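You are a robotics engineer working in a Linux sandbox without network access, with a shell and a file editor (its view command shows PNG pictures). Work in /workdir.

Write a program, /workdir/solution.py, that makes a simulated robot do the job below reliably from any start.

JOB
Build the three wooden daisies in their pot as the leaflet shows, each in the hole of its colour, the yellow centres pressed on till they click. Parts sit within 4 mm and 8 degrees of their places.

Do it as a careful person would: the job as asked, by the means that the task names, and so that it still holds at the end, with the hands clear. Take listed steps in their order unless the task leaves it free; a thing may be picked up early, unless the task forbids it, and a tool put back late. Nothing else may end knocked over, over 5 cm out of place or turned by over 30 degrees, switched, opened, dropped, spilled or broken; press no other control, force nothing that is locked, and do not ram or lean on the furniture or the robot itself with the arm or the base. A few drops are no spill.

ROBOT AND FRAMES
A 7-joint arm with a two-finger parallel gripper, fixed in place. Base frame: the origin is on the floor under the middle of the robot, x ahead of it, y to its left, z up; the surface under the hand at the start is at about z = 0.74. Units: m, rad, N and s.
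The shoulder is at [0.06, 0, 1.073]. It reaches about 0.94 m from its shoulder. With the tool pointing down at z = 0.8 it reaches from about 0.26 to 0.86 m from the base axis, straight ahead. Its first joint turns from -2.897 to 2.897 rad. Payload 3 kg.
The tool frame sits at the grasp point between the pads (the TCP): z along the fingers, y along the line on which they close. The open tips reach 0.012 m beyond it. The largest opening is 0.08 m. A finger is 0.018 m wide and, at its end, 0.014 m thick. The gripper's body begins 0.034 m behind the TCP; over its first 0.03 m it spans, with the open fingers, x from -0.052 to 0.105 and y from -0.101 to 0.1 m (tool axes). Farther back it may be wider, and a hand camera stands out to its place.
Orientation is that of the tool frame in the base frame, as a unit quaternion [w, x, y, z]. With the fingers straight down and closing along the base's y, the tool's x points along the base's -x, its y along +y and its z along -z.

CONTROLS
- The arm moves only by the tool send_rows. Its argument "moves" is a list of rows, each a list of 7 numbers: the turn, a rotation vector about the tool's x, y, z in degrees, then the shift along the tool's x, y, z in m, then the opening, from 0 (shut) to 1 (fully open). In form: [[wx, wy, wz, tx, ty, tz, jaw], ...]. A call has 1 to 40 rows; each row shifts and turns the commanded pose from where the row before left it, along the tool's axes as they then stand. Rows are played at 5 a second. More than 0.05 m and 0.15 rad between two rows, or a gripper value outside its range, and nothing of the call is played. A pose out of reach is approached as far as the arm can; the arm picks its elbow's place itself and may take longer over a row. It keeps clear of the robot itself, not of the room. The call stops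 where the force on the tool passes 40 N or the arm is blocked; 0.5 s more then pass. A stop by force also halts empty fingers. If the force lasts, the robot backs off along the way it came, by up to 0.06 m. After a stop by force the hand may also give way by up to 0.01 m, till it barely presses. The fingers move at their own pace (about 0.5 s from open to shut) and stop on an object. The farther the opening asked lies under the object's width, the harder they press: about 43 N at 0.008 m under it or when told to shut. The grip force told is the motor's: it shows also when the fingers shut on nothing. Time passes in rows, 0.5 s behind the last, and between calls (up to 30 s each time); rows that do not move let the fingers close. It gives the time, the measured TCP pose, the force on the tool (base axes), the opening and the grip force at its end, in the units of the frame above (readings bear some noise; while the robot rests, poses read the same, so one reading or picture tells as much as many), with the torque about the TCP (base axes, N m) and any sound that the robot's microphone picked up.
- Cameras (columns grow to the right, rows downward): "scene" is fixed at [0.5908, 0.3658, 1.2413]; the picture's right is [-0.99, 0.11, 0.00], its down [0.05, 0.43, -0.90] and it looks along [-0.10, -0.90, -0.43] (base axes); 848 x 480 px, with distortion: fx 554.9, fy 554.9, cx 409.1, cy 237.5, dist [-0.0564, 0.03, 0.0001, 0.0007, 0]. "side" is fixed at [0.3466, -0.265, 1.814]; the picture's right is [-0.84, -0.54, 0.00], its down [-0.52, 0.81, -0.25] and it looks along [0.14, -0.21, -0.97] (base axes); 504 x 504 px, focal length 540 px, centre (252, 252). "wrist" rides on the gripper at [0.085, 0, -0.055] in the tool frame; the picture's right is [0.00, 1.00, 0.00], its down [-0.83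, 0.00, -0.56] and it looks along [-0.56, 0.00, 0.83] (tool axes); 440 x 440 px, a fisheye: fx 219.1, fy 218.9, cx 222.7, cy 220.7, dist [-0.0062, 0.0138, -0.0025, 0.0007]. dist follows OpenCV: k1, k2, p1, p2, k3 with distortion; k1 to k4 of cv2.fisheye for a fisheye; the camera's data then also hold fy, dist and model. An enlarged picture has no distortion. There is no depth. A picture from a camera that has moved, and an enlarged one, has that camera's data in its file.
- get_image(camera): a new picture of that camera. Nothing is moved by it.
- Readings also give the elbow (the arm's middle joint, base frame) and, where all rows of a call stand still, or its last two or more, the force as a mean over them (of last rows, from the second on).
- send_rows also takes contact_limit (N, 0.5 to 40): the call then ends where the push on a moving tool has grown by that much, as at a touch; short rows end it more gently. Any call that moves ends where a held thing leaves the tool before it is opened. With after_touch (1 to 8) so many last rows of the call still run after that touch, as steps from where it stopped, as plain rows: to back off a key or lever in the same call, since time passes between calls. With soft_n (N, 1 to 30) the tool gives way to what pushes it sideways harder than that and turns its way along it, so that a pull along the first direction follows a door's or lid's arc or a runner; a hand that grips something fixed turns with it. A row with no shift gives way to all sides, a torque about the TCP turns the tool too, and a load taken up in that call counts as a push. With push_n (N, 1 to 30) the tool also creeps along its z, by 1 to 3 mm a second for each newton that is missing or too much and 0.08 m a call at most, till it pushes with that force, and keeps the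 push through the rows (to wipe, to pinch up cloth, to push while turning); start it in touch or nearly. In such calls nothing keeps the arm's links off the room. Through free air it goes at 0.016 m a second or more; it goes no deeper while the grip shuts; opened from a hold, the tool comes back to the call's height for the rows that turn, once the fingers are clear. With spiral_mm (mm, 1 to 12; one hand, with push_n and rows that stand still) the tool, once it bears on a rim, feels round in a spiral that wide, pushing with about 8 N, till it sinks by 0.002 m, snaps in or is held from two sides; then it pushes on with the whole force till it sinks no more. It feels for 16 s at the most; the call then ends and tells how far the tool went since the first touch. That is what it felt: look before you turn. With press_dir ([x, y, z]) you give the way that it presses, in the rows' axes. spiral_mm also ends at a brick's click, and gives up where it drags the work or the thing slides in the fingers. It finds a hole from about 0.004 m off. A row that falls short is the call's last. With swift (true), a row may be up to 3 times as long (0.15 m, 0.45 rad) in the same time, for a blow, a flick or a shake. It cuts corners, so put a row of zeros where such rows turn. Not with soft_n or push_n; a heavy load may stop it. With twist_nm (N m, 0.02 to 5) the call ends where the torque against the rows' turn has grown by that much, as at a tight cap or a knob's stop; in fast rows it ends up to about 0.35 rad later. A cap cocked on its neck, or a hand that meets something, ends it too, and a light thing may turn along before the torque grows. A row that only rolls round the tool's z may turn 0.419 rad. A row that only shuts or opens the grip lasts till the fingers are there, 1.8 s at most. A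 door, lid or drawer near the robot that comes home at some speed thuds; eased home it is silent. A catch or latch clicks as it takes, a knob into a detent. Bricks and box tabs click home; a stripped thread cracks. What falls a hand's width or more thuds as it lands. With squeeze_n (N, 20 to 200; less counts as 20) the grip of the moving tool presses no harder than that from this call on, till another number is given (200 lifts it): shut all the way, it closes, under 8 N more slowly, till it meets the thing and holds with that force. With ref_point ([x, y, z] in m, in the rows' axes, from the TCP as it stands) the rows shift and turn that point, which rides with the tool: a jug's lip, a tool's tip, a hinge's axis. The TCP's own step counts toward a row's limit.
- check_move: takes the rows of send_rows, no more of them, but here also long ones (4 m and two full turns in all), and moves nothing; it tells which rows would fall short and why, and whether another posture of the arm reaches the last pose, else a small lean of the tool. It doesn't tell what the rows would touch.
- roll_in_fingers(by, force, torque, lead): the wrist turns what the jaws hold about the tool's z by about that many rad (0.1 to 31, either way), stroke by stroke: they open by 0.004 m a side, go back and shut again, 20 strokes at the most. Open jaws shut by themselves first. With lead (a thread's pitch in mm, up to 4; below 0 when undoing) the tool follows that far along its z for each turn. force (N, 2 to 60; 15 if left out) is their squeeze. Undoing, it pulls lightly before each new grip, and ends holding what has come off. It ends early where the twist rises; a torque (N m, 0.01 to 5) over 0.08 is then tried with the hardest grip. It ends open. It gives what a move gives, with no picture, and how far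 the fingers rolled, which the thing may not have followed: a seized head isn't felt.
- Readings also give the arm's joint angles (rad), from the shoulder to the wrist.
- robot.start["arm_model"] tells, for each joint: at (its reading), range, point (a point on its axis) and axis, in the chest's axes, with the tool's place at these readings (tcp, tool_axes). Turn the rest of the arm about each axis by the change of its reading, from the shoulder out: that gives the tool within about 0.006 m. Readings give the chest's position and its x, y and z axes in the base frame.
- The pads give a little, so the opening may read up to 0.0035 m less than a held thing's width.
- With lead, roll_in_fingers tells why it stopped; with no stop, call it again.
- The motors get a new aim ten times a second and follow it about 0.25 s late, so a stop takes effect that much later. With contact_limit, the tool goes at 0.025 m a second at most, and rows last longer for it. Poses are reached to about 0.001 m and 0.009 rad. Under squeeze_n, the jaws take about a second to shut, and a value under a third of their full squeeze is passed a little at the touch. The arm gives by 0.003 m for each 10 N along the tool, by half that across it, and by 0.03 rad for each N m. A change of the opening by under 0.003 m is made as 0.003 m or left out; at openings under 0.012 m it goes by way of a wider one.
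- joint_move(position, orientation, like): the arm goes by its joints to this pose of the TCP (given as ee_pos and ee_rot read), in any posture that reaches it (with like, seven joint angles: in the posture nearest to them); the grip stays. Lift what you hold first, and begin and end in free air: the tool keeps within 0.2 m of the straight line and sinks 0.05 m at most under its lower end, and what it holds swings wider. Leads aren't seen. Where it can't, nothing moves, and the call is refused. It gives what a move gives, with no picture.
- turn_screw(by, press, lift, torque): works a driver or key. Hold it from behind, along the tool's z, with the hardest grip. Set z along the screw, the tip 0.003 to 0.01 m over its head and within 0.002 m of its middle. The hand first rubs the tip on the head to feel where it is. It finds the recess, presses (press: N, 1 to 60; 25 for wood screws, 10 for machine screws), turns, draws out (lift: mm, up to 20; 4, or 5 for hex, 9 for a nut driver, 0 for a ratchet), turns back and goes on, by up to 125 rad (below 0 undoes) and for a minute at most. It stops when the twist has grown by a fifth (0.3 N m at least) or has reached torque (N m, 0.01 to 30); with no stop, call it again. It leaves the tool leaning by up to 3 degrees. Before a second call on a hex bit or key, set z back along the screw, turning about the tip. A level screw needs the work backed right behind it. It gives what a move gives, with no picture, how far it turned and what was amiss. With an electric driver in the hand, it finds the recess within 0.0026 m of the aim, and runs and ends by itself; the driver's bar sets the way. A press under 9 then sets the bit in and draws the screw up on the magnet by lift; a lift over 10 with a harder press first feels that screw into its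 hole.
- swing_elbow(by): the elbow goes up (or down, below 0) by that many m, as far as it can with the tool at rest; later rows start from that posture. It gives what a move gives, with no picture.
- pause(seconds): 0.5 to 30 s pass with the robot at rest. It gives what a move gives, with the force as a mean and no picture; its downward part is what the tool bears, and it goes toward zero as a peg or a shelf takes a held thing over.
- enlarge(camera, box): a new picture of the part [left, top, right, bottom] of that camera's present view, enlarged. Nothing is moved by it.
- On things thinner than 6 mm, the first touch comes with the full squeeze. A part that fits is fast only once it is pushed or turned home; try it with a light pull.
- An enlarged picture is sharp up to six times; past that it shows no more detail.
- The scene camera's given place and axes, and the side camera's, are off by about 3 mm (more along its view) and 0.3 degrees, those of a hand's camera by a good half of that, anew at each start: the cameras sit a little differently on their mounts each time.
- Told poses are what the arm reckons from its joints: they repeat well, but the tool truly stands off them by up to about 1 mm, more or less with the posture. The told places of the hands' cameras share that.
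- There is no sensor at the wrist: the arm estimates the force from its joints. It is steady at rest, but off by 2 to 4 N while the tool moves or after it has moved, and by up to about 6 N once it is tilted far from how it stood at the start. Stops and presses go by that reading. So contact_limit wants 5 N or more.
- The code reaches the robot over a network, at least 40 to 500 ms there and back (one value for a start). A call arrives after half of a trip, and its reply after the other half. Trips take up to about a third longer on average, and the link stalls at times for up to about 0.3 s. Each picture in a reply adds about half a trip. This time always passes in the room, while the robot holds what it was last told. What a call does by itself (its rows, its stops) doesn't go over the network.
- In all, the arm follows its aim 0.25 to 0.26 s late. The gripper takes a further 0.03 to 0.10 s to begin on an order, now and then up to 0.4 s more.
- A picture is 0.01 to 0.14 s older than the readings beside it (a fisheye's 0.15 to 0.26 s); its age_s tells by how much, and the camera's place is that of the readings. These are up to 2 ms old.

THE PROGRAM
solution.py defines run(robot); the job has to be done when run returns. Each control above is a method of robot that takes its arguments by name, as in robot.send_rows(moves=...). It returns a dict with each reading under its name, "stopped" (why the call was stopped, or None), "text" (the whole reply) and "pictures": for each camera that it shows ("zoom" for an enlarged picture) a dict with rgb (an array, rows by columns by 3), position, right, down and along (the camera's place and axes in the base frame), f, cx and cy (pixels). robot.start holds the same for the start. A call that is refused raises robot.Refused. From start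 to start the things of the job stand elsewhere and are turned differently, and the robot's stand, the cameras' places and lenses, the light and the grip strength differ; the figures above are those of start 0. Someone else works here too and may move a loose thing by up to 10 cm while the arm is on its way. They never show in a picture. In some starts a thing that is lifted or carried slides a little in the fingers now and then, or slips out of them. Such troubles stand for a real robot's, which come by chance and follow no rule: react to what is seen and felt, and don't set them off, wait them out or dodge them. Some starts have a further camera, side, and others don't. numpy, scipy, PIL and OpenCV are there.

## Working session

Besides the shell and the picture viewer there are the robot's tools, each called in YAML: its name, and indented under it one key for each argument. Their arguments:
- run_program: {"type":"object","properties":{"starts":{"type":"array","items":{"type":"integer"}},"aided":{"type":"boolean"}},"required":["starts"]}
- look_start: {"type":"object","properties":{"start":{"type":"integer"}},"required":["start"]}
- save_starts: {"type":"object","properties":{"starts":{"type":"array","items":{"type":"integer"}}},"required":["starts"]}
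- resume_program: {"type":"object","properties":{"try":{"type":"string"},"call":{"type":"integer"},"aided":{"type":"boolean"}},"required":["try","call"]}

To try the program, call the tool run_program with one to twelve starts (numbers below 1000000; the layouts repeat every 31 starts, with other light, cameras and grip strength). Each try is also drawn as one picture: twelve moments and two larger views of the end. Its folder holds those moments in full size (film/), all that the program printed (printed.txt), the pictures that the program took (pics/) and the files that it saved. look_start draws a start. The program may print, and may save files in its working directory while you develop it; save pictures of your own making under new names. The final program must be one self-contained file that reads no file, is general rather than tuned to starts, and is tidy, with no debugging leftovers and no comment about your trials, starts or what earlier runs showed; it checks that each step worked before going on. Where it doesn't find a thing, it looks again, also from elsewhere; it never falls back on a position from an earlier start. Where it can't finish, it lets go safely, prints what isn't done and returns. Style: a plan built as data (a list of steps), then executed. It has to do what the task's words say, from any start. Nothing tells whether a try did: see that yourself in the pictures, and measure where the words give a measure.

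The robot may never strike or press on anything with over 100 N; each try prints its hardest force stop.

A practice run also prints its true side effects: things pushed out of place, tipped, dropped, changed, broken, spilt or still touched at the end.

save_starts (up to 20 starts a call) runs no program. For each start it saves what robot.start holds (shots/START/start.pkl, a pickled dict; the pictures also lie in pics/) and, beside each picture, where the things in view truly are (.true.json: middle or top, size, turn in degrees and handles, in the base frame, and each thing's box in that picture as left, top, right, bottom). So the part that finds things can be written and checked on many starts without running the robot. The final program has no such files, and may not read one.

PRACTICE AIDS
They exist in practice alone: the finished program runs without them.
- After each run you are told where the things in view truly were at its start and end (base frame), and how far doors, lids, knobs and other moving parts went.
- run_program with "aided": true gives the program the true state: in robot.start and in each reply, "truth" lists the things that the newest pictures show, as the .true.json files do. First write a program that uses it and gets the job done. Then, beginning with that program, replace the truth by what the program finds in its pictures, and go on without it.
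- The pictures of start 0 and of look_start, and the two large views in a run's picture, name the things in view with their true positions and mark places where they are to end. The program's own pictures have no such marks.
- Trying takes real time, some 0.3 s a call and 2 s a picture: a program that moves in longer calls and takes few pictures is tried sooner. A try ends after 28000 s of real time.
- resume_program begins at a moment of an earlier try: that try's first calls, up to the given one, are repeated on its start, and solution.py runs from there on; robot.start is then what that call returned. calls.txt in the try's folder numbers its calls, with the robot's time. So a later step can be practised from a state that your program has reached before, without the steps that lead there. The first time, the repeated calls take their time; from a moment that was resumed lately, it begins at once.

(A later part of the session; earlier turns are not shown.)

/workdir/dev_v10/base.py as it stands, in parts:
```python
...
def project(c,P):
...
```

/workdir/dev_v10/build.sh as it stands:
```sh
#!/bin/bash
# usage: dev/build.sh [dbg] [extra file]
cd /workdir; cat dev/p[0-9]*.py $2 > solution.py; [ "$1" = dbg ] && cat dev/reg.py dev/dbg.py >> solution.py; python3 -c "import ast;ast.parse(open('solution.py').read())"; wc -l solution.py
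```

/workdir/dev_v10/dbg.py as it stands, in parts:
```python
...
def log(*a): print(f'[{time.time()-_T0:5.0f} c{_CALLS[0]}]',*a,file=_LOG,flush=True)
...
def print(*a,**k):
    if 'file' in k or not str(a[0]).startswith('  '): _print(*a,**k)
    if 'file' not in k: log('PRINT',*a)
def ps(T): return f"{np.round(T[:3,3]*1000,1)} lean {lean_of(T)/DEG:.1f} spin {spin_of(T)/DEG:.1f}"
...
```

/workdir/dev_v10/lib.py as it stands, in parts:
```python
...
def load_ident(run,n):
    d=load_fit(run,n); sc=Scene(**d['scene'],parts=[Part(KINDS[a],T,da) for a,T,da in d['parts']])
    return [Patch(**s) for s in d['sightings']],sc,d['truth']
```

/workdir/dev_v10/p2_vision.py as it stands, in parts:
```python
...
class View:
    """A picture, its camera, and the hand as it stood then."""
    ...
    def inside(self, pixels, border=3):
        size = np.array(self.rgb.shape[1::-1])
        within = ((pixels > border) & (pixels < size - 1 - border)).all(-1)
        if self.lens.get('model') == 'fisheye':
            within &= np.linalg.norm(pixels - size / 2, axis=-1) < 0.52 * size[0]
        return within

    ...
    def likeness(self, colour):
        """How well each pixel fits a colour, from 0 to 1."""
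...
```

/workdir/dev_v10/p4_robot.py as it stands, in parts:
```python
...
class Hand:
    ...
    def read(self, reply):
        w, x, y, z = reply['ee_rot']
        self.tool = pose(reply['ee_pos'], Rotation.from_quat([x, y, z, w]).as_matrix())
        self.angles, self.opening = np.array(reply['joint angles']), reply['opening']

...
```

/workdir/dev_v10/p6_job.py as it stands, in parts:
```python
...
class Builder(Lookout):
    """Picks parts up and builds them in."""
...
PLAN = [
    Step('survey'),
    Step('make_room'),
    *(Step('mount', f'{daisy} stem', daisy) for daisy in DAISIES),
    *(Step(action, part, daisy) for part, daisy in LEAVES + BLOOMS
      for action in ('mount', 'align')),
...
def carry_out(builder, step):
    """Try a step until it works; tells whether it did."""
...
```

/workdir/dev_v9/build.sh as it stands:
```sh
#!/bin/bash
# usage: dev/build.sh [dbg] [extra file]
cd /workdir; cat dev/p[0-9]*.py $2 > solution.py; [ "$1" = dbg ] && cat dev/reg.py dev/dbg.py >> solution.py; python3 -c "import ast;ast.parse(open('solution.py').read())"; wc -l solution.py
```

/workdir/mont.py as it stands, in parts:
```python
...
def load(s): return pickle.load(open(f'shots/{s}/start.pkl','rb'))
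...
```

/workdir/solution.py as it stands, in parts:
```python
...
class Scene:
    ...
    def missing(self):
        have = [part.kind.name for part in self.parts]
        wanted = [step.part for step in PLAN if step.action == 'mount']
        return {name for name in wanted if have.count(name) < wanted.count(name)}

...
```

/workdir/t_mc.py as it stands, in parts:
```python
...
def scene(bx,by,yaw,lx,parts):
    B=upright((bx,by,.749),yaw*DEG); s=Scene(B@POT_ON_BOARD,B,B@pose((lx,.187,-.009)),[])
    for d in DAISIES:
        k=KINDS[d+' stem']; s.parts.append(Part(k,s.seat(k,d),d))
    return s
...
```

```bash
cd /workdir && sed -n 1,417p dev/p4_robot.py
```

```text
# ---------------------------------------------------------------- the hand

SQUEEZE = 36
TOUCH = 6


class Mishap(Exception):
    """A step did not go as planned; it may be tried again."""


class Hand:
    """Moves the tool, keeps its readings and takes the hand camera's pictures."""

    def __init__(self, robot):
        self.robot, self.chain = robot, Chain(robot.start)
        self.lens = robot.start['pictures']['wrist']
        self.read(robot.start)
        self.aim, self.jaw = self.tool, self.opening
        self.mount = inverse(self.tool) @ camera_pose(self.lens)
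        self.mount_error, self.balance = np.zeros(3), np.ones(3)
        self.clicks = 0

    def read(self, reply):
        w, x, y, z = reply['ee_rot']
        self.tool = pose(reply['ee_pos'], Rotation.from_quat([x, y, z, w]).as_matrix())
        self.angles, self.opening = np.array(reply['joint angles']), reply['opening']

    def follow(self, poses, **options):
        """Go through the poses, one a row; gives the reason if the robot stopped."""
        jaw = float(np.clip(self.jaw / FULL_OPENING, 0, 1))
        for first in range(0, len(poses), 40):
            batch = poses[first:first + 40]
            rows = [np.r_[turn_between(A, B) / DEG, apply(inverse(A), B[:3, 3]), jaw].tolist()
                    for A, B in zip([self.aim] + batch, batch)]
            reply = self.robot.send_rows(moves=rows, **options)
            self.read(reply)
            self.clicks += any(word in str(reply.get('heard')) for word in ('snap', 'click'))
            self.aim = self.tool if reply['stopped'] else batch[-1]
            if reply['stopped']:
                return reply['stopped']
        return None

    def go(self, legs):
        """Go along a route through free air."""
        poses = [T for leg in legs if leg for T in leg[2:-1:3] + [leg[-1]] * 2]
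        stopped = self.follow(poses + poses[-1:])
        if not stopped and np.linalg.norm(self.tool[:3, 3] - self.aim[:3, 3]) > 3 * MM:
            stopped = self.follow([self.aim] * 3)
        if not stopped and np.linalg.norm(self.tool[:3, 3] - self.aim[:3, 3]) > 3 * MM:
            miss, self.aim = inverse(self.tool) @ self.aim, self.tool
            stopped = 'it fell short' if np.linalg.norm(miss[:3, 3]) > 8 * MM else self.step(miss)
        if stopped:
            raise Mishap(f'the arm stopped on its way: {stopped}')

    def step(self, change, stride=0.02, **options):
        """Shift and turn the tool by a small pose change given in its own frame."""
        swing = turn_between(np.eye(4), change)
        count = int(max(np.linalg.norm(change[:3, 3]) / stride, np.linalg.norm(swing) / 0.06)) + 1
        return self.follow([self.aim @ pose(change[:3, 3] * t, turn(swing * t))
                            for t in np.arange(1, count + 1) / count], **options)

    def shift(self, by, stride=0.02, **options):
        return self.step(pose(by @ self.aim[:3, :3]), stride, **options)

    def feel(self, goal, stride=4 * MM):
        """Go to a nearby pose, but stop at a touch."""
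        return self.step(inverse(self.tool) @ goal, stride, contact_limit=TOUCH)

    def settle(self, goal, pivot, within):
        """Correct the pose until a point that rides with the tool is right, seen from above."""
        for _ in range(8):
            miss = apply(goal, pivot) - apply(self.tool, pivot)
            if np.hypot(*miss[:2]) < within and abs(miss[2]) < 1 * MM:
                return
            stopped = self.shift(0.75 * miss)
            if stopped:
                raise Mishap(f'the arm stopped: {stopped}')

    def grip(self, opening):
        self.jaw = opening
        self.follow([self.aim], squeeze_n=SQUEEZE)

    def shut(self):
        """Shut the empty fingers."""
        self.grip(0.0)
        if self.opening > 2.5 * MM:
            self.grip(self.opening + 12 * MM)
            raise Mishap('something is between the fingers')

    def lift_elbow(self):
        """Bring the elbow back up if it has wandered to one side."""
        if abs(self.angles[2]) > 0.45:
            self.read(self.robot.swing_elbow(by=0.2))
            self.aim = self.tool

    def view(self, picture):
        tool = camera_pose(picture) @ inverse(self.mount)
        camera = tool @ shifted(self.mount, self.mount_error)
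        return View(picture, camera, tool, self.opening, self.balance)

    def overview(self):
        return self.view(self.robot.get_image(camera='wrist')['pictures']['wrist'])

    def close_up(self, point, radius):
        """An enlarged view of a ball in the room; the whole picture if that lies at its edge."""
        whole = View(self.lens, self.tool @ shifted(self.mount, self.mount_error))
        pixel, size = whole.project(point), np.array(whole.rgb.shape[1::-1])
        off = np.linalg.norm(pixel - size / 2) / self.lens['f']
        if off > 50 * DEG:
            return self.overview()
        spread = min(np.arctan(radius / np.linalg.norm(point - whole.eye)), (72 * DEG - off) / 1.4)
        half = int(max(self.lens['f'] * spread, 34))
        corner = np.clip(pixel.round().astype(int) - half, 0, size - 2 * half)
        reply = self.robot.enlarge(camera='wrist', box=np.r_[corner, corner + 2 * half].tolist())
        return self.view(reply['pictures']['zoom'])

    def measure_mount(self):
        """Find how far the camera sits off its told place from the open fingertips."""
        views = [self.close_up(apply(self.tool, (5 * MM, side * 47 * MM, 3 * MM)), 16 * MM)
                 for side in (1, -1)]
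        tool = views[0].tool
        for view in views:
            view.hand = []
        T, score = fit(OPEN_FINGERTIPS, tool, views, (3, 3, 3, 0, 0, 0), reach=4 * MM)
        if score > 0.45:
            self.mount_error = self.mount_error - apply(inverse(tool), T[:3, 3])
        return score > 0.45


# ---------------------------------------------------------------- the things on the table

@dataclass(eq=False)
class Part:
    kind: Kind
    pose: np.ndarray
    daisy: str = None       # the colour of the daisy that it is built into

    def middle(self):
        return apply(self.pose, self.kind.middle)


@dataclass(eq=False)
class Patch:
    """A patch of colour in a picture, laid on a level plane."""
    colour: str
    middle: np.ndarray
    area: float
    length: float
    direction: float
    eye: np.ndarray
    view: View = None

    def at_height(self, z):
        sight = self.middle - self.eye
        return self.eye + sight * (z - self.eye[2]) / sight[2]

    def kinds(self):
        """The parts that could make such a patch."""
        too_thin_for_a_bloom = self.area < max(0.3 * self.length ** 2, 3e-4)
        if self.colour in ('blue', 'pink', 'white') and too_thin_for_a_bloom:
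            return []
        return [kind for kind in KINDS.values() if kind.colour == self.colour
                and 0.8 * kind.radius < self.length < 2.6 * kind.radius + 0.015]


@dataclass
class Scene:
    """Where everything is thought to be."""
    pot: np.ndarray = None
    board: np.ndarray = None
    leaflet: np.ndarray = None
    parts: list = field(default_factory=list)

    def solids(self, but=()):
        if self.board is None:
            return [(TABLE, pose((0, 0, TABLE_Z + 0.2)))]
        things = [(POT.bulk, self.pot), (BOARD.bulk, self.board)]
        things += [] if self.leaflet is None else [(LEAFLET.bulk + [WALL], self.leaflet)]
        things += [(part.kind.bulk, part.pose) for part in self.parts if part not in but]
        return [(piece, T) for pieces, T in things for piece in pieces]

    def screens(self, but=()):
        """The solids that can hide a part."""
        return [(piece, T) for piece, T in self.solids(but) if piece not in (TABLE, PLATE)]

    def coloured(self, but=()):
        """The solids that show in the colours of the parts."""
        return [(piece, T) for piece, T in self.solids(but) if piece not in BOARD.bulk]

    def on_board(self, points, border=0.0):
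        flat = apply(inverse(self.board), points)[..., :2]
        return (np.abs(flat) < PLATE.high[:2] - border).all(-1)

    def on_pot(self, points):
        return np.linalg.norm((points - self.pot[:3, 3])[..., :2], axis=-1) < POT_TOP_RADIUS

    def floor(self, points, border=0.0):
        """The height of the table, the board or the pot under these points."""
        return self.board[2, 3] + (POT_HEIGHT * self.on_pot(points)
                                   - BOARD_THICKNESS * ~self.on_board(points, border))

    def support(self, point):
        """The height of what a part stands on at this point."""
        spot = apply(inverse(self.board), point) * [1, 1, 0] + 3 * MM * UP
        return self.floor(point) + RAIL_HEIGHT * any(rails.distance(spot) < 0 for rails in RAILS)

    def loose(self, kind=None):
        return [part for part in self.parts if part.daisy is None and kind in (None, part.kind)]

    def without(self, part):
        return replace(self, parts=[other for other in self.parts if other is not part])

    def missing(self):
        have = [part.kind.name for part in self.parts]
        wanted = [step.part for step in PLAN if step.action == 'mount']
        return {name for name in wanted if have.count(name) < wanted.count(name)}

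    def stack(self, daisy):
        return [part for part in self.parts if part.daisy == daisy]

    def turnable(self):
        """The leaves and petals on the stems, from the lowest up."""
        return [part for part in self.parts if part.daisy and part.kind.order]

    def capped(self, daisy):
        return self.stack(daisy)[-1].kind.name == 'yellow centre'

    def spin_miss(self, part, after=0.0):
        """How far leaves or petals have yet to turn, after a turn, to lie as the leaflet shows."""
        spin = spin_of(self.pot) + LEAF_SPINS[part.daisy] * (part.kind.name == 'leaf sleeve')
        return wrap(spin - spin_of(part.pose) - after, 2 * np.pi / part.kind.order)

    def askew(self, part):
        return abs(self.spin_miss(part)) > SPIN_WITHIN

    def turn_needed(self, part):
        """Under their centre, a daisy's blooms turn together, so the turn has to suit them all."""
        if not (part.kind.name.endswith('bloom') and self.capped(part.daisy)):
            return self.spin_miss(part)
        blooms = self.stack(part.daisy)[2:-1]
        return min(np.arange(-90, 91) * DEG, key=lambda angle: 0.03 * abs(angle) + max(
            abs(self.spin_miss(bloom, angle)) for bloom in blooms))

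    def seat(self, kind, daisy):
        """The pose in which a part belongs, on what the daisy has so far."""
        stack, spin = self.stack(daisy), spin_of(self.pot)
        if kind.is_stem:
            return upright(apply(self.pot, [*HOLES[daisy] * MM, -HOLE_DEPTH]), spin)
        stem = stack[0]
        if kind.name == 'leaf sleeve':
            height, spin = HOLE_DEPTH, spin + LEAF_SPINS[daisy]
        else:
            height = stem.kind.neck + sum(part.kind.height for part in stack[2:])
        axes = stem.pose[:3, :3] @ turn((spin - spin_of(stem.pose)) * UP)
        return pose(apply(stem.pose, height * UP), axes)

    def lean(self, daisy, point):
        """Tip a daisy in its hole, so that its axis passes through a point."""
        stem = self.stack(daisy)[0].pose
        axes = turn(np.cross(stem[:3, 2], unit(point - stem[:3, 3]))) @ stem[:3, :3]
        change = pose(stem[:3, 3], axes) @ inverse(stem)
        for part in self.stack(daisy):
            part.pose = change @ part.pose


def patches(view, colours, middle, half, scene=None, known=(), grain=1.5 * MM):
    """The patches of these colours on a level square, but for those that known solids explain."""
    steps = np.arange(-half, half, grain)
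    points = middle + np.stack([*np.meshgrid(steps, steps), np.zeros((len(steps),) * 2)], -1)
    pixels = view.project(points)
    seen, found = view.inside(pixels), []
    for colour in colours:
        mask = seen & (sample(view.likeness(colour), pixels) > 0.5)
        if colour == 'white':   # brighter than the board, and bluer than the table's wood
            rgb, board = sample(view.rgb, pixels), seen & scene.on_board(points)
            mask &= rgb.max(2) > 1.4 * (np.percentile(rgb.max(2)[board], 40) if board.any() else 0)
            mask &= board | (rgb[..., 2] > 0.97 * rgb[..., 0])
        mask[mask] = ~view.hidden(view.eye + 1.3 * (points[mask] - view.eye), known, slack=-4 * MM)
        joined = cv2.dilate(mask.astype(np.uint8), np.ones((3, 3), np.uint8))
        count, labels = cv2.connectedComponents(joined)
        for label in range(1, count):
            spots = points[mask & (labels == label)]
            if len(spots) * grain ** 2 > (9 * MM) ** 2:
                direction = bearing(np.linalg.eigh(np.cov(spots[:, :2].T))[1][:, 1])
                found.append(Patch(colour, spots.mean(0), len(spots) * grain ** 2,
                                   np.ptp(spots @ level(direction)), direction, view.eye))
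    return found


def pot_guesses(view):
    """Poses of the pot from pink and blue patches that lie as its rings do."""
    top = np.array([*(view.eye + 0.2 * unit(view.camera[:3, 2] * [1, 1, 0]))[:2],
                    TABLE_Z + BOARD_THICKNESS + POT_HEIGHT])
    rings = [patch for patch in patches(view, ('pink', 'blue'), top, 0.55)
             if patch.length < 42 * MM]
    pink, blue = (np.array([*HOLES[colour], 0]) * MM for colour in ('pink', 'blue'))
    guesses = []
    for a, b in itertools.permutations(rings, 2):
        misfit = abs(np.linalg.norm(b.middle - a.middle) - np.linalg.norm(blue - pink))
        if (a.colour, b.colour) == ('pink', 'blue') and misfit < 10 * MM:
            spin = bearing(b.middle - a.middle) - bearing(blue - pink)
            place = (a.middle + b.middle - turn(spin * UP) @ (pink + blue)) / 2
            misfit += 0.3 * abs(a.length + b.length - 50 * MM)
            guesses.append((misfit, upright(place, spin)))
    return [T for _, T in sorted(guesses, key=FIRST)]


def tidy(kind, T):
    """The same pose of a round part, with its y axis level."""
    if kind.order:
        return T
    y = unit(np.cross(UP, T[:3, 2]) + 1e-3 * np.array([0, 1, 0]))
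    x = unit(np.cross(y, T[:3, 2]))
    return pose(T[:3, 3], np.array([x, np.cross(T[:3, 2], x), T[:3, 2]]).T)


def resting_poses(kind, patch, scene):
    """The poses in which a part may lie under a patch, in rounds: the usual ones first, and last
    those in which it rests on other things."""
    def resting(leans, headings=(0,), spins=(0,), slides=(0,), lifts=(0,)):
        for lean, heading, spin, slide, lift in itertools.product(
                leans, headings, spins, slides, lifts):
            axes = turn(heading * UP) @ turn([0, lean * DEG, 0]) @ turn(spin * UP)
            mass = (kind.neck / 2 + slide * MM) * UP if kind.is_stem else kind.middle
            height = floor + lift * MM + (axes @ mass)[2] - (kind.corners @ axes[2]).min()
            place = patch.at_height(height + 0.2 * (height - floor) * (not kind.is_stem))
            yield pose((*place[:2], height) - axes @ mass, axes)

    along, raised = patch.direction, (7, 14, 21)
    around, halfway = along + np.arange(0, 360, 30) * DEG, along + np.arange(0, 180, 30) * DEG
    floor = min(scene.support(patch.middle), patch.middle[2])
    if kind.is_stem:
        ends, away = (along, along + np.pi), unit((patch.middle - patch.eye) * [1, 1, 0])
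        feet = [patch.at_height(floor) + (k * MM - patch.length / 2) * away
                for k in range(-20, 10, 6)]
        feet += [*apply(scene.board, RACK_SEATS)]
        return ([*resting([90], ends, slides=(0, -8, 8)), *map(upright, feet)],
                [*resting([90], ends, slides=range(-40, 41, 8), lifts=(0, 12, 24)),
                 *resting([50, 62, 76, 104, 118, 130], ends, slides=range(-16, 17, 8))], [])
    if kind.name == 'yellow centre':
        return ([*resting([0, 180]), *resting([90, 114], around)], [],
                [*resting([0], lifts=raised), *resting([40, 100], around, lifts=(0, 10))])
    if kind.name == 'leaf sleeve':
        return ([*resting([0], spins=halfway)],
                [*resting([90], around, [np.pi / 2]), *resting([45], around),
                 *resting([180], spins=halfway)],
                [*resting([0], spins=halfway, lifts=raised),
                 *resting([22, 65, 105, 140], around, np.arange(0, 180, 45) * DEG, lifts=(2,))])
    spins = np.arange(3) * 2 * np.pi / kind.order / 3
    flat = [0, 180] if kind.name.startswith('large') else [0]
    return ([*resting([0], spins=spins)],
            [*resting([24], around, spins), *resting(flat[1:], spins=spins)],
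            [*resting(flat, spins=spins, lifts=raised), *resting([48, 70, 90], around, spins)])


def right_side_up(kind, T, view, screens):
    """A pose, turned over if need be: from above, a part has the same outline either way up,
    but a large bloom's green hub or a centre's dark hole shows only if it lies on top."""
    over = T @ pose(2 * kind.grips[0].middle, turn([np.pi, 0, 0]))
    foot_up, foot_down = sorted((T, over), key=lambda side: side[2, 2])
    ring = apply(foot_up, circle(5.5 * MM, 0.0, 16))
    hole = apply(foot_up, circle(1.2 * MM, 1 * MM, 16))
    ring = ring[~view.hidden(ring, screens)]
    if abs(T[2, 2]) < 0.7 or not len(ring):
        return T
    if kind.name == 'yellow centre':
        light = [sample(view.rgb.max(2), view.project(points)[None]) for points in (ring, hole)]
        return foot_up if light[1].min() < 0.5 * np.median(light[0]) else foot_down
    green = sample(view.likeness('green'), view.project(ring)[None])
    return foot_up if green.mean() > 0.6 else foot_down


def visible_share(kind, T, view, screens):
    points = apply(T, kind.skin)
    return np.mean(view.inside(view.project(points)) & ~view.hidden(points, screens, 1.5 * MM))


def refit(kind, T, views, scene, screens):
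    """A loose part's pose, out of the floor, and set on its support if it stands upright."""
    T, score = fit(kind, T, views, (3, 3, 2, 4, 4, 6), 3 * MM, screens)
    corners, sight = apply(T, kind.corners), views[0].eye - T[:3, 3]
    floors = np.minimum(scene.floor(corners, 4 * MM), scene.floor(corners.mean(0), -kind.radius))
    sunk = (floors - corners[:, 2]).max()
    if 1.2 * MM < sunk < 8 * MM:
        T, score = fit(kind, shifted(T, sight * sunk / sight[2]), views, (2, 2, 0.2, 2, 2, 4),
                       2.5 * MM, screens)
    over = T[2, 3] - scene.support(T[:3, 3])
    if lean_of(T) < (5 if kind.order else 10) * DEG and abs(over) < 3.5 * MM:
        stands = upright(T[:3, 3] - sight * over / sight[2], spin_of(T))
        return fit(kind, stands, views, (2, 2, 0.4, 0, 0, 4), 2.5 * MM, screens)
    return T, score


def identify(sightings, scene, screens):
    """The part that best explains the patches seen at one place, or None."""
    sightings = sorted(sightings, key=lambda patch: -patch.area)
    first, views = sightings[0], [patch.view for patch in sightings]
    best = 0.0, None, None
    kinds = [kind for kind in first.kinds() if not kind.is_stem or kind.name in scene.missing()]
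    for round_ in range(3):
        for kind in (kind for kind in kinds if round_ < 2 or kind.name in scene.missing()):
            for guess in resting_poses(kind, first, scene)[round_]:
                T, score = fit(kind, guess, views[:2], (6, 6, 4, 9, 9, 12), 6 * MM, screens,
                               most=110)
                shown = max(visible_share(kind, T, view, screens) for view in views[:2])
                if T[:3, 2] @ guess[:3, 2] > np.cos((20 if kind.order else 40) * DEG):
                    best = max(best, (score * min(1, shown / 0.6), kind, T), key=FIRST)
        if best[0] > 0.55:
            break
    score, kind, T = best
    if score > 0.28:
        if kind.name.startswith(('large', 'yellow')):
            T = right_side_up(kind, T, views[0], screens)
        T, score = refit(kind, T, views, scene, screens)
    return Part(kind, tidy(kind, T)) if kind and score > (0.45 if kind.is_stem else 0.36) else None
```

```bash
cd /workdir && cat dev/lib.py; cat runs/049_start244/pics/011_wrist.json; ls runs/049_start244/pics | grep wrist.png | head -30 | tr '\n' ' '
```

```text
"""offline helpers: exec the program parts, load pictures and replay logged fits"""
import glob,json,pickle,sys,time,os
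_src=''.join(open(f).read() for f in sorted(glob.glob('/workdir/dev/p[0-9]*.py')))
exec(compile(_src,'sol','exec'),globals())
exec(open('/workdir/dev/vis.py').read(),globals())
exec(open('/workdir/dev/reg.py').read(),globals())
def picture(run,n,cam='zoom'):
    # n = the dbg call number (as in log.txt and calls.txt)
    calls=[int(l.split()[0]) for l in open(f'{run}/calls.txt') if l.split()[-1] in('enlarge','get_image')]
    files=sorted((f for f in os.listdir(f'{run}/pics') if f.endswith('.png') and not f.startswith('000_')),key=lambda f:int(f.split('_')[0]))
    f=f'{run}/pics/'+files[calls.index(n)]
    p=json.load(open(f[:-3]+'json')); p['rgb']=cv2.imread(f)[:,:,::-1]; return p
def load_fit(run,n):
    class U(pickle.Unpickler):
        def persistent_load(s,k):
            if k[0]=='obj': return REG[k[1]]
            _,num,cam,camera,tool,hand,bal=k
            v=View(picture(run,num,cam),camera,tool,0.0,bal); v.hand=hand; return v
    return U(open(f'{run}/fits/{n:03d}.pkl','rb')).load()
def load_builder(run,call=None):
    calls=sorted(int(f[:-4]) for f in os.listdir(f'{run}/states'))
    d=pickle.load(open(f'{run}/states/{max(c for c in calls if call is None or c<=call)}.pkl','rb'))
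    b=Builder.__new__(Builder); b.hand=Hand.__new__(Hand); b.hand.__dict__.update(d['hand']); b.hand.robot=None
    b.hand.chain=Chain.__new__(Chain); b.hand.chain.__dict__.update(d['chain']); b.hand.lens=dict(d['lens'],rgb=np.zeros((440,440,3),np.uint8))
    b.scene=Scene(**d['scene'],parts=[Part(KINDS[n],T,da) for n,T,da in d['parts']]); b.load=b.grip=b.hold=b.last_seen=None
    return b
def pt(T):
    h,l=heading_and_lean(T); return f"{np.round(T[:3,3]*1000,1)} head {h/DEG:.0f} tilt {-l[1]/DEG:.0f} roll {l[0]/DEG:.0f}"
def load_ident(run,n):
    d=load_fit(run,n); sc=Scene(**d['scene'],parts=[Part(KINDS[a],T,da) for a,T,da in d['parts']])
    return [Patch(**s) for s in d['sightings']],sc,d['truth']
{"position": [0.5496, 0.0302, 1.1264], "right": [-0.0652, 0.9979, 0.0005], "down": [0.9437, 0.0615, 0.3251], "along": [0.3244, 0.0218, -0.9457], "f": 219.1, "cx": 222.7, "cy": 220.7, "fy": 218.9, "dist": [-0.0062, 0.0138, -0.0025, 0.0007], "model": "fisheye", "age_s": 0.225}000_wrist.png 002_wrist.png 008_wrist.png 011_wrist.png 018_wrist.png 024_wrist.png 025_wrist.png 029_wrist.png 030_wrist.png 035_wrist.png 048_wrist.png 051_wrist.png 059_wrist.png 063_wrist.png 068_wrist.png 070_wrist.png 073_wrist.png 075_wrist.png 078_wrist.png 082_wrist.png 087_wrist.png 090_wrist.png 093_wrist.png 096_wrist.png 099_wrist.png 1001_wrist.png 1003_wrist.png 1007_wrist.png 1011_wrist.png 1015_wrist.png 
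```

```bash
cd /workdir && cat > /tmp/a1.py <<'E'
exec(open('dev/lib.py').read())
run='runs/049_start244'
def pic(n):
    p=json.load(open(f'{run}/pics/{n}.json')); p['rgb']=cv2.imread(f'{run}/pics/{n}.png')[:,:,::-1]; return p
names=sorted((f[:-4] for f in os.listdir(run+'/pics') if f.endswith('wrist.png')),key=lambda f:int(f.split('_')[0]))
tiles=[]
P=np.array([0.654,-0.338,0.76])
for n in names[:40]:
    v=View(pic(n)); px=v.project(P)
    if not v.inside(px,40) or np.linalg.norm(v.eye-P)>0.5: continue
    x,y=px.round().astype(int)
    crop=v.rgb[y-40:y+40,x-40:x+40].astype(np.uint8)[:,:,::-1]
    lk=(v.likeness('pink')[y-40:y+40,x-40:x+40]*255).astype(np.uint8)
    t=np.vstack([cv2.resize(crop,None,fx=3,fy=3),cv2.cvtColor(cv2.resize(lk,None,fx=3,fy=3),cv2.COLOR_GRAY2BGR)])
    cv2.putText(t,n,(3,15),0,0.5,(0,255,0)); tiles.append(t)
    print(n,v.eye, v.rgb[y-2:y+3,x+4:x+8].mean((0,1)))
cv2.imwrite('/tmp/a1.png',np.hstack(tiles[:6]))
E
python3 /tmp/a1.py
```

```text
008_wrist [ 0.5544 -0.144   1.1262] [239.65 158.4  179.35]
035_wrist [ 0.5513 -0.025   1.0879] [225.3  148.05 168.9 ]
048_wrist [ 0.5821 -0.2499  1.088 ] [223.55 149.55 170.25]
051_wrist [ 0.5821 -0.2498  1.088 ] [254.6  172.3  195.95]
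059_wrist [ 0.5514 -0.393   1.0312] [224.55 116.7  138.4 ]
063_wrist [ 0.6637 -0.1791  1.0312] [222.05 116.95 137.3 ]
078_wrist [ 0.4329 -0.2329  1.031 ] [234.9 161.4 183.8]
082_wrist [ 0.6972 -0.27    0.9954] [236.1 160.2 181. ]
087_wrist [0.6774 0.0367 1.0314] [200.15 132.85 149.8 ]
093_wrist [0.579  0.0432 1.0594] [237.6  157.65 179.2 ]
096_wrist [ 0.5409 -0.0253  1.0587] [243.95 162.6  183.7 ]
099_wrist [ 0.5709 -0.0967  1.0583] [238.35 126.25 147.75]
105_wrist [ 0.5514 -0.0252  1.0876] [239.55 159.55 181.3 ]
109_wrist [ 0.5823 -0.25    1.0871] [247.55 166.8  190.2 ]
114_wrist [ 0.5509 -0.3924  1.03  ] [243.05 125.8  149.55]
118_wrist [ 0.6631 -0.1779  1.0307] [219.75 116.2  137.1 ]
131_wrist [ 0.4325 -0.2323  1.0302] [230.25 159.05 181.7 ]
137_wrist [ 0.6977 -0.271   0.9965] [244.65 165.4  187.15]
142_wrist [0.6762 0.0356 1.0309] [234.3 163.3 185.2]
149_wrist [0.5778 0.0419 1.059 ] [226.35 145.95 167.15]
152_wrist [ 0.5404 -0.0256  1.0588] [232.05 149.75 169.2 ]
```

View /tmp/a1.png

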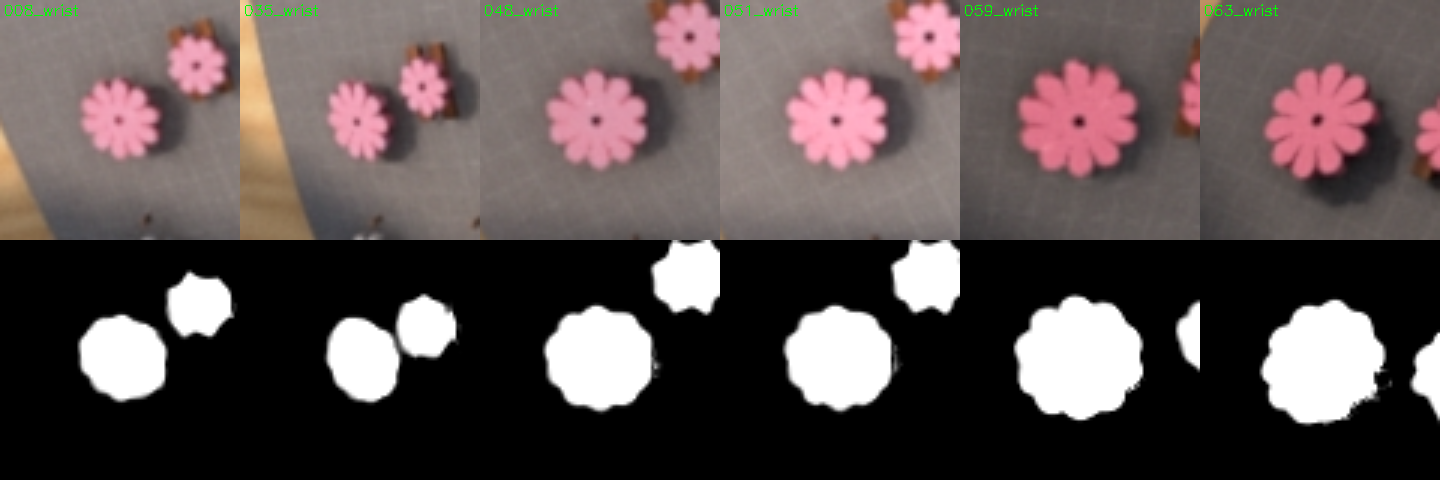

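```bash
cd /workdir && cp solution.py /tmp/final_v10.py && cat > dev/e9.py <<'E'


def experiment(robot):
    b = Builder(robot)
    carry_out(b, PLAN[0])
    log('balance', b.hand.balance, 'missing', b.scene.missing())
    for p in b.scene.parts:
        log(p.kind.name, ps(p.pose))
E
dev/build.sh dbg dev/e9.py; sed -n 790,853p dev/p6_job.py
```

```text
2483 solution.py
            self.last_seen, self.load = hand.tool[:3, 3], None
            hand.grip(min(hand.opening + 12 * MM, FULL_OPENING))
        if hand.tool[2, 3] < TABLE_Z + 0.25:
            hand.shift(30 * MM * UP, stride=8 * MM)


# ---------------------------------------------------------------- the job

@dataclass(frozen=True)
class Step:
    action: str
    part: str = None
    daisy: str = None

    def __str__(self):
        words = self.action.replace('_', ' ')
        return f'{words} the {self.part} of the {self.daisy} daisy' if self.part else words


TRIES = 10
DAISIES = ('blue', 'pink', 'white')
LEAVES = [('leaf sleeve', daisy) for daisy in DAISIES]
BLOOMS = [*((f'large {daisy} bloom', daisy) for daisy in DAISIES),
          ('small white bloom', 'pink'), ('small pink bloom', 'white')]
PLAN = [
    Step('survey'),
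    Step('make_room'),
    *(Step('mount', f'{daisy} stem', daisy) for daisy in DAISIES),
    *(Step(action, part, daisy) for part, daisy in LEAVES + BLOOMS
      for action in ('mount', 'align')),
    *(step for daisy in DAISIES for step in (
        Step('mount', 'yellow centre', daisy), Step('press', 'yellow centre', daisy),
        Step('realign'))),
    Step('inspect'),
    Step('withdraw'),
]
GIVING_UP = [Step('put_away'), Step('withdraw')]


def carry_out(builder, step):
    """Try a step until it works; tells whether it did."""
    arguments = (step.part, step.daisy) if step.part else ()
    for _ in range(TRIES):
        try:
            getattr(builder, step.action)(*arguments)
            return True
        except (Mishap, builder.hand.robot.Refused) as mishap:
            print(f'{step}: {mishap}')
            builder.recover()
    return False


def run(robot):
    builder = Builder(robot)
    for done, step in enumerate(PLAN):
        if not carry_out(builder, step):
            builder.setbacks = 0
            for last_step in GIVING_UP:
                carry_out(builder, last_step)
            print('Not done:', '; '.join(map(str, PLAN[done:])))
            return
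    askew = [str(Step('align', part.kind.name, part.daisy)) for part in builder.scene.turnable()
             if builder.scene.askew(part)]
    print('Not done: ' + '; '.join(askew) if askew else 'The three daisies are built.')
```

run_program:
  starts: [244]
  aided: true

```text
start 244: the program ran to its end; ended at 118 s after 81 calls; force stops 0; side effects: none; picture: runs/050_start244/film.png
truly, at the start (base frame, m): short stem middle [0.75, 0.12, 0.804], turned -90.0 degrees; leaf sleeve middle [0.651, 0.082, 0.762], turned -86.0 degrees; large blue bloom middle [0.767, -0.162, 0.756], turned -161.0 degrees; medium stem middle [0.75, 0.19, 0.818], turned -90.0 degrees; leaf sleeve middle [0.742, 0.048, 0.762], turned -49.0 degrees; large pink bloom middle [0.654, -0.338, 0.756], turned 83.0 degrees; small white bloom middle [0.635, -0.19, 0.759], turned -90.0 degrees; long stem middle [0.75, 0.26, 0.833], turned -90.0 degrees; leaf sleeve middle [0.68, 0.344, 0.762], turned -74.0 degrees; large white bloom middle [0.765, -0.365, 0.756], turned -92.0 degrees; small pink bloom middle [0.635, -0.275, 0.759], turned -90.0 degrees; daisy centre middle [0.557, -0.153, 0.756], turned 89.0 degrees; daisy centre middle [0.45, 0.222, 0.749], turned 36.0 degrees; daisy centre middle [0.5, 0.251, 0.756], turned 153.0 degrees; daisy pot middle [0.63, -0.03, 0.777], turned -90.0 degrees
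truly, at the end (base frame, m): short stem middle [0.75, 0.12, 0.804], turned -90.0 degrees; leaf sleeve middle [0.651, 0.082, 0.762], turned -86.0 degrees; large blue bloom middle [0.767, -0.162, 0.756], turned -161.0 degrees; medium stem middle [0.75, 0.19, 0.818], turned -90.0 degrees; leaf sleeve middle [0.742, 0.048, 0.762], turned -49.0 degrees; large pink bloom middle [0.654, -0.338, 0.756], turned 83.0 degrees; small white bloom middle [0.635, -0.19, 0.759], turned -90.0 degrees; long stem middle [0.75, 0.26, 0.833], turned -90.0 degrees; leaf sleeve middle [0.68, 0.344, 0.762], turned -74.0 degrees; large white bloom middle [0.765, -0.365, 0.756], turned -92.0 degrees; small pink bloom middle [0.635, -0.275, 0.759], turned -90.0 degrees; daisy centre middle [0.557, -0.153, 0.756], turned 89.0 degrees; daisy centre middle [0.45, 0.222, 0.749], turned 36.0 degrees; daisy centre middle [0.5, 0.251, 0.756], turned 153.0 degrees; daisy pot middle [0.63, -0.03, 0.777], turned -90.0 degrees; daisy work board middle [0.65, -0.03, 0.756], turned -90.0 degrees
```

```bash
cd /workdir && grep -v "rows\|route" runs/050_start244/log.txt | cut -c1-210
```

```text
[    0 c0] === STEP survey
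[    2 c3]   fit#1 find_pot POT n=1 score 0.76 [630.7 -31.  804.7] lean 0.0 spin -90.1 moved [ 1.52 -0.09 -0.28] [-0.   -0.   -0.59] 
[    6 c6]   fit#2 measure_mount OPEN_FINGERTIPS n=2 score 0.78 [ 619.4 -163.8 1049.9] lean 164.9 spin -17.7 moved [ 0.08 -0.76 -0.62] [ 0. -0.  0.] 
[   15 c20]   fit#3 survey POT n=3 score 0.51 [630.2 -30.1 804.6] lean 0.0 spin -89.9 moved [-0.49  0.94 -0.12] [-0.    0.    0.24] 
[   15 c20]   fit#4 survey BOARD n=3 score 0.57 [650.  -31.  748.6] lean 0.0 spin -90.0 moved [-0.22 -0.89 -0.  ] [ 0.    0.   -0.14] 
[   48 c52] identify pink 2 at [307.45   0.94   8.  ] area 2770 len 65 -> None 9.6s
[   48 c52]   ident#5
[   48 c52]   pic#6
[   48 c52]   fit#7 refit large blue bloom n=2 score 0.70 [ 767.  -162.1  748.6] lean 0.1 spin 18.9 moved [-0.04  0.02  0.06] [ 0.06 -0.02  0.02] err [ 0.01 -0.08 -0.45] (true yaw -161.0 tilt 0)
[   48 c52]   fit#8 refit large blue bloom n=2 score 0.70 [ 767.  -162.1  748.6] lean 0.0 spin 18.9 moved [-0.03  0.    0.  ] [-0.   -0.   -0.01] err [-0.04 -0.09 -0.39] (true yaw -161.0 tilt 0)
[   48 c52] identify blue 2 at [124.04 114.51   8.  ] area 1631 len 59 -> large blue bloom 0.4s
[   48 c52]   ident#9
[   48 c52]   fit#10 refit leaf sleeve n=3 score 0.59 [742.2  48.1 748.6] lean 0.3 spin 130.7 moved [ 0.26  0.21 -0.22] [-0.16 -0.12  0.14] err [ 0.14  0.11 -0.42] (true yaw -49.0 tilt 0)
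[   49 c52]   fit#11 refit leaf sleeve n=3 score 0.58 [742.1  48.1 748.6] lean 0.0 spin 130.7 moved [-0.06 -0.   -0.03] [-0.    0.    0.03] err [ 0.13  0.12 -0.42] (true yaw -49.0 tilt 0)
[   49 c52] identify green 3 at [-73.07  97.15   8.  ] area 918 len 56 -> leaf sleeve 0.5s
[   49 c52]   ident#12
[   69 c52] identify pink 2 at [245.36 -16.49   8.  ] area 1440 len 47 -> None 19.9s
[   69 c52]   ident#13
[   69 c52]   pic#14
[   69 c52]   fit#15 refit leaf sleeve n=2 score 0.60 [650.9  82.2 749.4] lean 0.5 spin 94.5 moved [-0.02 -0.01  0.05] [-0.02  0.03 -0.04] err [-0.23  0.12  0.37] (true yaw -86.0 tilt 0)
[   69 c52]   fit#16 refit leaf sleeve n=2 score 0.59 [651.   82.1 748.7] lean 0.0 spin 94.5 moved [-0.23  0.2   0.09] [-0.   -0.   -0.07] err [-0.05  0.07 -0.3 ] (true yaw -86.0 tilt 0)
[   69 c52] identify green 2 at [-107.85    4.25    8.  ] area 1168 len 58 -> leaf sleeve 0.5s
[   69 c52]   ident#17
[   69 c52]   fit#18 refit leaf sleeve n=2 score 0.59 [680.3 344.2 748.4] lean 0.2 spin 105.8 moved [ 0.01  0.02 -0.03] [ 0.03  0.   -0.02] err [ 0.22  0.16 -0.56] (true yaw -74.0 tilt 0)
[   69 c52]   fit#19 refit leaf sleeve n=2 score 0.58 [680.2 344.1 748.6] lean 0.0 spin 105.8 moved [-0.03  0.12 -0.02] [-0.    0.    0.03] err [ 0.17  0.09 -0.42] (true yaw -74.0 tilt 0)
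[   69 c52] identify green 2 at [-376.54   32.4     8.  ] area 938 len 54 -> leaf sleeve 0.5s
[   69 c52]   ident#20
[   93 c52]   fit#21 refit small white bloom n=2 score 0.48 [ 634.9 -189.9  755.4] lean 0.3 spin -0.0 moved [ 0.06 -0.04 -0.3 ] [-0.05  0.01 -0.05] err [-0.17  0.07  0.4 ] (true yaw -90.0 tilt 0)
[   94 c52]   fit#22 refit small white bloom n=2 score 0.47 [ 634.9 -190.   754.7] lean 0.0 spin -0.0 moved [-0.11  0.31  0.1 ] [-0.   -0.   -0.01] err [-0.06 -0.01 -0.29] (true yaw -90.0 tilt 0)
[   94 c52] identify white 2 at [163.   -16.18   8.  ] area 943 len 36 -> small white bloom 24.1s
[   94 c52]   ident#23
[   94 c52]   fit#24 refit large white bloom n=1 score 0.56 [ 764.5 -364.5  749.2] lean 0.2 spin 16.6 moved [-0.23  0.38  0.34] [ 0.01  0.08 -0.  ] err [-0.56  0.52  0.23] (true yaw -92.0 tilt 0)
[   94 c52]   fit#25 refit large white bloom n=1 score 0.56 [ 764.8 -365.1  748.7] lean 0.0 spin 16.5 moved [-0.08  0.06  0.05] [-0.   -0.   -0.08] err [-0.22 -0.06 -0.34] (true yaw -92.0 tilt 0)
[   94 c52] identify white 1 at [342.64 115.2    8.  ] area 1046 len 46 -> large white bloom 0.4s
[   94 c52]   ident#26
[   95 c52]   fit#27 refit yellow centre n=2 score 0.60 [445.6 228.6 745.9] lean 90.8 spin -51.6 moved [-0.26  0.44 -1.23] [0.49 0.01 1.93] err [-0.08  0.5  -3.21] (true yaw 36.0 tilt 90)
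[   95 c52]   fit#28 refit yellow centre n=2 score 0.58 [446.1 227.9 748.7] lean 91.5 spin -51.8 moved [-0.35  1.42  0.02] [-0.17  0.71 -0.43] err [ 0.47 -0.14 -0.46] (true yaw 36.0 tilt 90)
[   95 c52] identify yellow 2 at [-252.25 -198.94    8.  ] area 236 len 18 -> yellow centre 1.5s
[   95 c52]   ident#29
[   97 c52]   fit#30 refit yellow centre n=2 score 0.79 [500.2 251.3 748.2] lean 0.7 spin -3.0 moved [-0.02  0.03 -0.05] [-0.02  0.01 -0.02] err [ 0.11  0.36 -0.32] (true yaw 153.0 tilt 0)
[   97 c52]   fit#31 refit yellow centre n=2 score 0.79 [500.2 251.2 748.6] lean 0.0 spin -3.2 moved [-0.07  0.27 -0.01] [-0.   -0.   -0.28] err [0.15 0.21 0.1 ] (true yaw 153.0 tilt 0)
[   97 c52] identify yellow 2 at [-280.45 -150.07    8.  ] area 218 len 16 -> yellow centre 1.5s
[   97 c52]   ident#32
[  101 c52]   fit#33 refit yellow centre n=2 score 0.43 [ 557.1 -153.   747.6] lean 1.4 spin -4.3 moved [ 0.01 -0.03 -0.06] [-0.05 -0.02 -0.48] err [-0.08  0.08 -0.91] (true yaw 89.0 tilt 0)
[  101 c52]   fit#34 refit yellow centre n=2 score 0.42 [ 557.1 -153.   748.8] lean 1.7 spin -3.9 moved [ 0.07 -0.41 -0.03] [ 0.17 -0.45  0.44] err [-0.09  0.11  0.28] (true yaw 89.0 tilt 0)
[  101 c52]   fit#35 refit yellow centre n=2 score 0.42 [ 557.  -153.   748.5] lean 0.0 spin -3.3 moved [-0.13  0.08 -0.1 ] [ 0.   -0.    0.58] err [-0.02  0.04  0.  ] (true yaw 89.0 tilt 0)
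[  101 c52] identify yellow 2 at [118.22 -94.15   8.  ] area 137 len 15 -> yellow centre 4.1s
[  101 c52]   ident#36
[  149 c64] identify pink 2 at [307.21   5.17   8.  ] area 2691 len 61 -> None 22.1s
[  149 c64]   ident#37
[  149 c64]   pic#38
[  171 c64] identify pink 2 at [243.75 -13.9    8.  ] area 1375 len 45 -> None 22.0s
[  171 c64]   ident#39
[  171 c64]   pic#40
[  227 c81] identify pink 2 at [306.24   2.6    8.  ] area 2446 len 57 -> None 21.5s
[  227 c81]   ident#41
[  227 c81]   pic#42
[  249 c81] identify pink 2 at [243.12 -14.57   8.  ] area 1282 len 47 -> None 22.4s
[  249 c81]   ident#43
[  249 c81]   pic#44
[  252 c81]   fit#45 refit yellow centre n=1 score 0.45 [ 556.1 -154.8  746.3] lean 3.1 spin 16.2 moved [-0.14 -0.43 -0.57] [-0.17 -0.13  4.61] err [-0.85 -1.35 -2.17] (true yaw 89.0 tilt 0)
[  252 c81]   fit#46 refit yellow centre n=1 score 0.41 [ 557.2 -153.   749. ] lean 3.1 spin 15.7 moved [-0.12 -0.1  -0.03] [ 0.18  0.59 -0.52] err [0.26 0.38 0.52] (true yaw 89.0 tilt 0)
[  252 c81]   fit#47 refit yellow centre n=1 score 0.43 [ 557.  -153.1  748.5] lean 0.0 spin 14.4 moved [-0.01  0.23 -0.13] [-0.    0.   -1.28] err [-0.01 -0.08 -0.02] (true yaw 89.0 tilt 0)
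[  252 c81] identify yellow 1 at [118.94 -91.74   8.  ] area 205 len 16 -> yellow centre 2.2s
[  252 c81]   ident#48
[  252 c81] balance [0.87 0.99 1.14] missing {'large pink bloom', 'small pink bloom'}
[  252 c81] white stem [750.5 260.  752.5] lean 0.0 spin -0.0
[  252 c81] pink stem [751.1 189.8 752.6] lean 0.5 spin -0.0
[  252 c81] blue stem [750.6 119.8 752.6] lean 0.4 spin -0.0
[  252 c81] large blue bloom [ 767.  -162.1  748.6] lean 0.0 spin 18.9
[  252 c81] leaf sleeve [742.1  48.1 748.6] lean 0.0 spin 130.7
[  252 c81] leaf sleeve [651.   82.1 748.7] lean 0.0 spin 94.5
[  252 c81] leaf sleeve [680.2 344.1 748.6] lean 0.0 spin 105.8
[  252 c81] small white bloom [ 634.9 -190.   754.7] lean 0.0 spin -0.0
[  252 c81] large white bloom [ 764.8 -365.1  748.7] lean 0.0 spin 16.5
[  252 c81] yellow centre [446.1 227.9 748.7] lean 91.5 spin -54.2
[  252 c81] yellow centre [500.2 251.2 748.6] lean 0.0 spin 0.0
[  252 c81] yellow centre [ 557.  -153.1  748.5] lean 0.0 spin 0.0
```

```bash
cd /workdir && cat > /tmp/a2.py <<'E'
exec(open('dev/lib.py').read())
run='runs/050_start244'
rows=[]
for n in (5,13,37):
    s,sc,tr=load_ident(run,n)
    t=[]
    for p in s[:2]:
        v=p.view
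        im=np.clip(v.rgb,0,255).astype(np.uint8)[:,:,::-1]
        t+= [cv2.resize(im,(300,300)),cv2.cvtColor(cv2.resize((v.likeness('pink')*255).astype(np.uint8),(300,300)),cv2.COLOR_GRAY2BGR)]
        h=cv2.cvtColor(cv2.GaussianBlur(v.rgb,(0,0),3)/255,cv2.COLOR_RGB2HSV)
        H=h.shape[0]
        print(n,v.rgb.shape,'corner',h[10,10],h[H-10,H-10],'bloom',h[H//2+H//10,H//2], v.rgb[10,10])
    rows.append(np.hstack(t))
cv2.imwrite('/tmp/a2.png',np.vstack(rows))
E
python3 /tmp/a2.py
```

```text
5 (440, 440, 3) corner [221.9769   0.177    0.7422] [221.5357   0.208    0.5298] bloom [263.0521   0.1844   0.8366] [154.2166 164.62   188.5902]
5 (440, 440, 3) corner [223.4342   0.1631   0.6729] [221.6447   0.193    0.6324] bloom [258.9226   0.2149   1.0115] [143.7613 151.8053 172.5886]
13 (440, 440, 3) corner [222.3905   0.1765   0.6528] [221.9461   0.1551   0.6187] bloom [258.5783   0.2106   0.7437] [136.791  146.8765 168.0167]
13 (440, 440, 3) corner [221.9745   0.1731   0.6222] [221.6877   0.1743   0.6709] bloom [256.0522   0.2148   0.9447] [132.4346 139.9763 158.873 ]
37 (440, 440, 3) corner [224.3446   0.1619   0.6545] [222.1305   0.173    0.6716] bloom [258.9368   0.2184   0.9921] [138.5336 145.8908 164.5878]
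37 (440, 440, 3) corner [223.2859   0.1682   0.6747] [222.9626   0.1664   0.6697] bloom [255.0222   0.2124   1.0266] [144.6325 152.791  172.5886]
```

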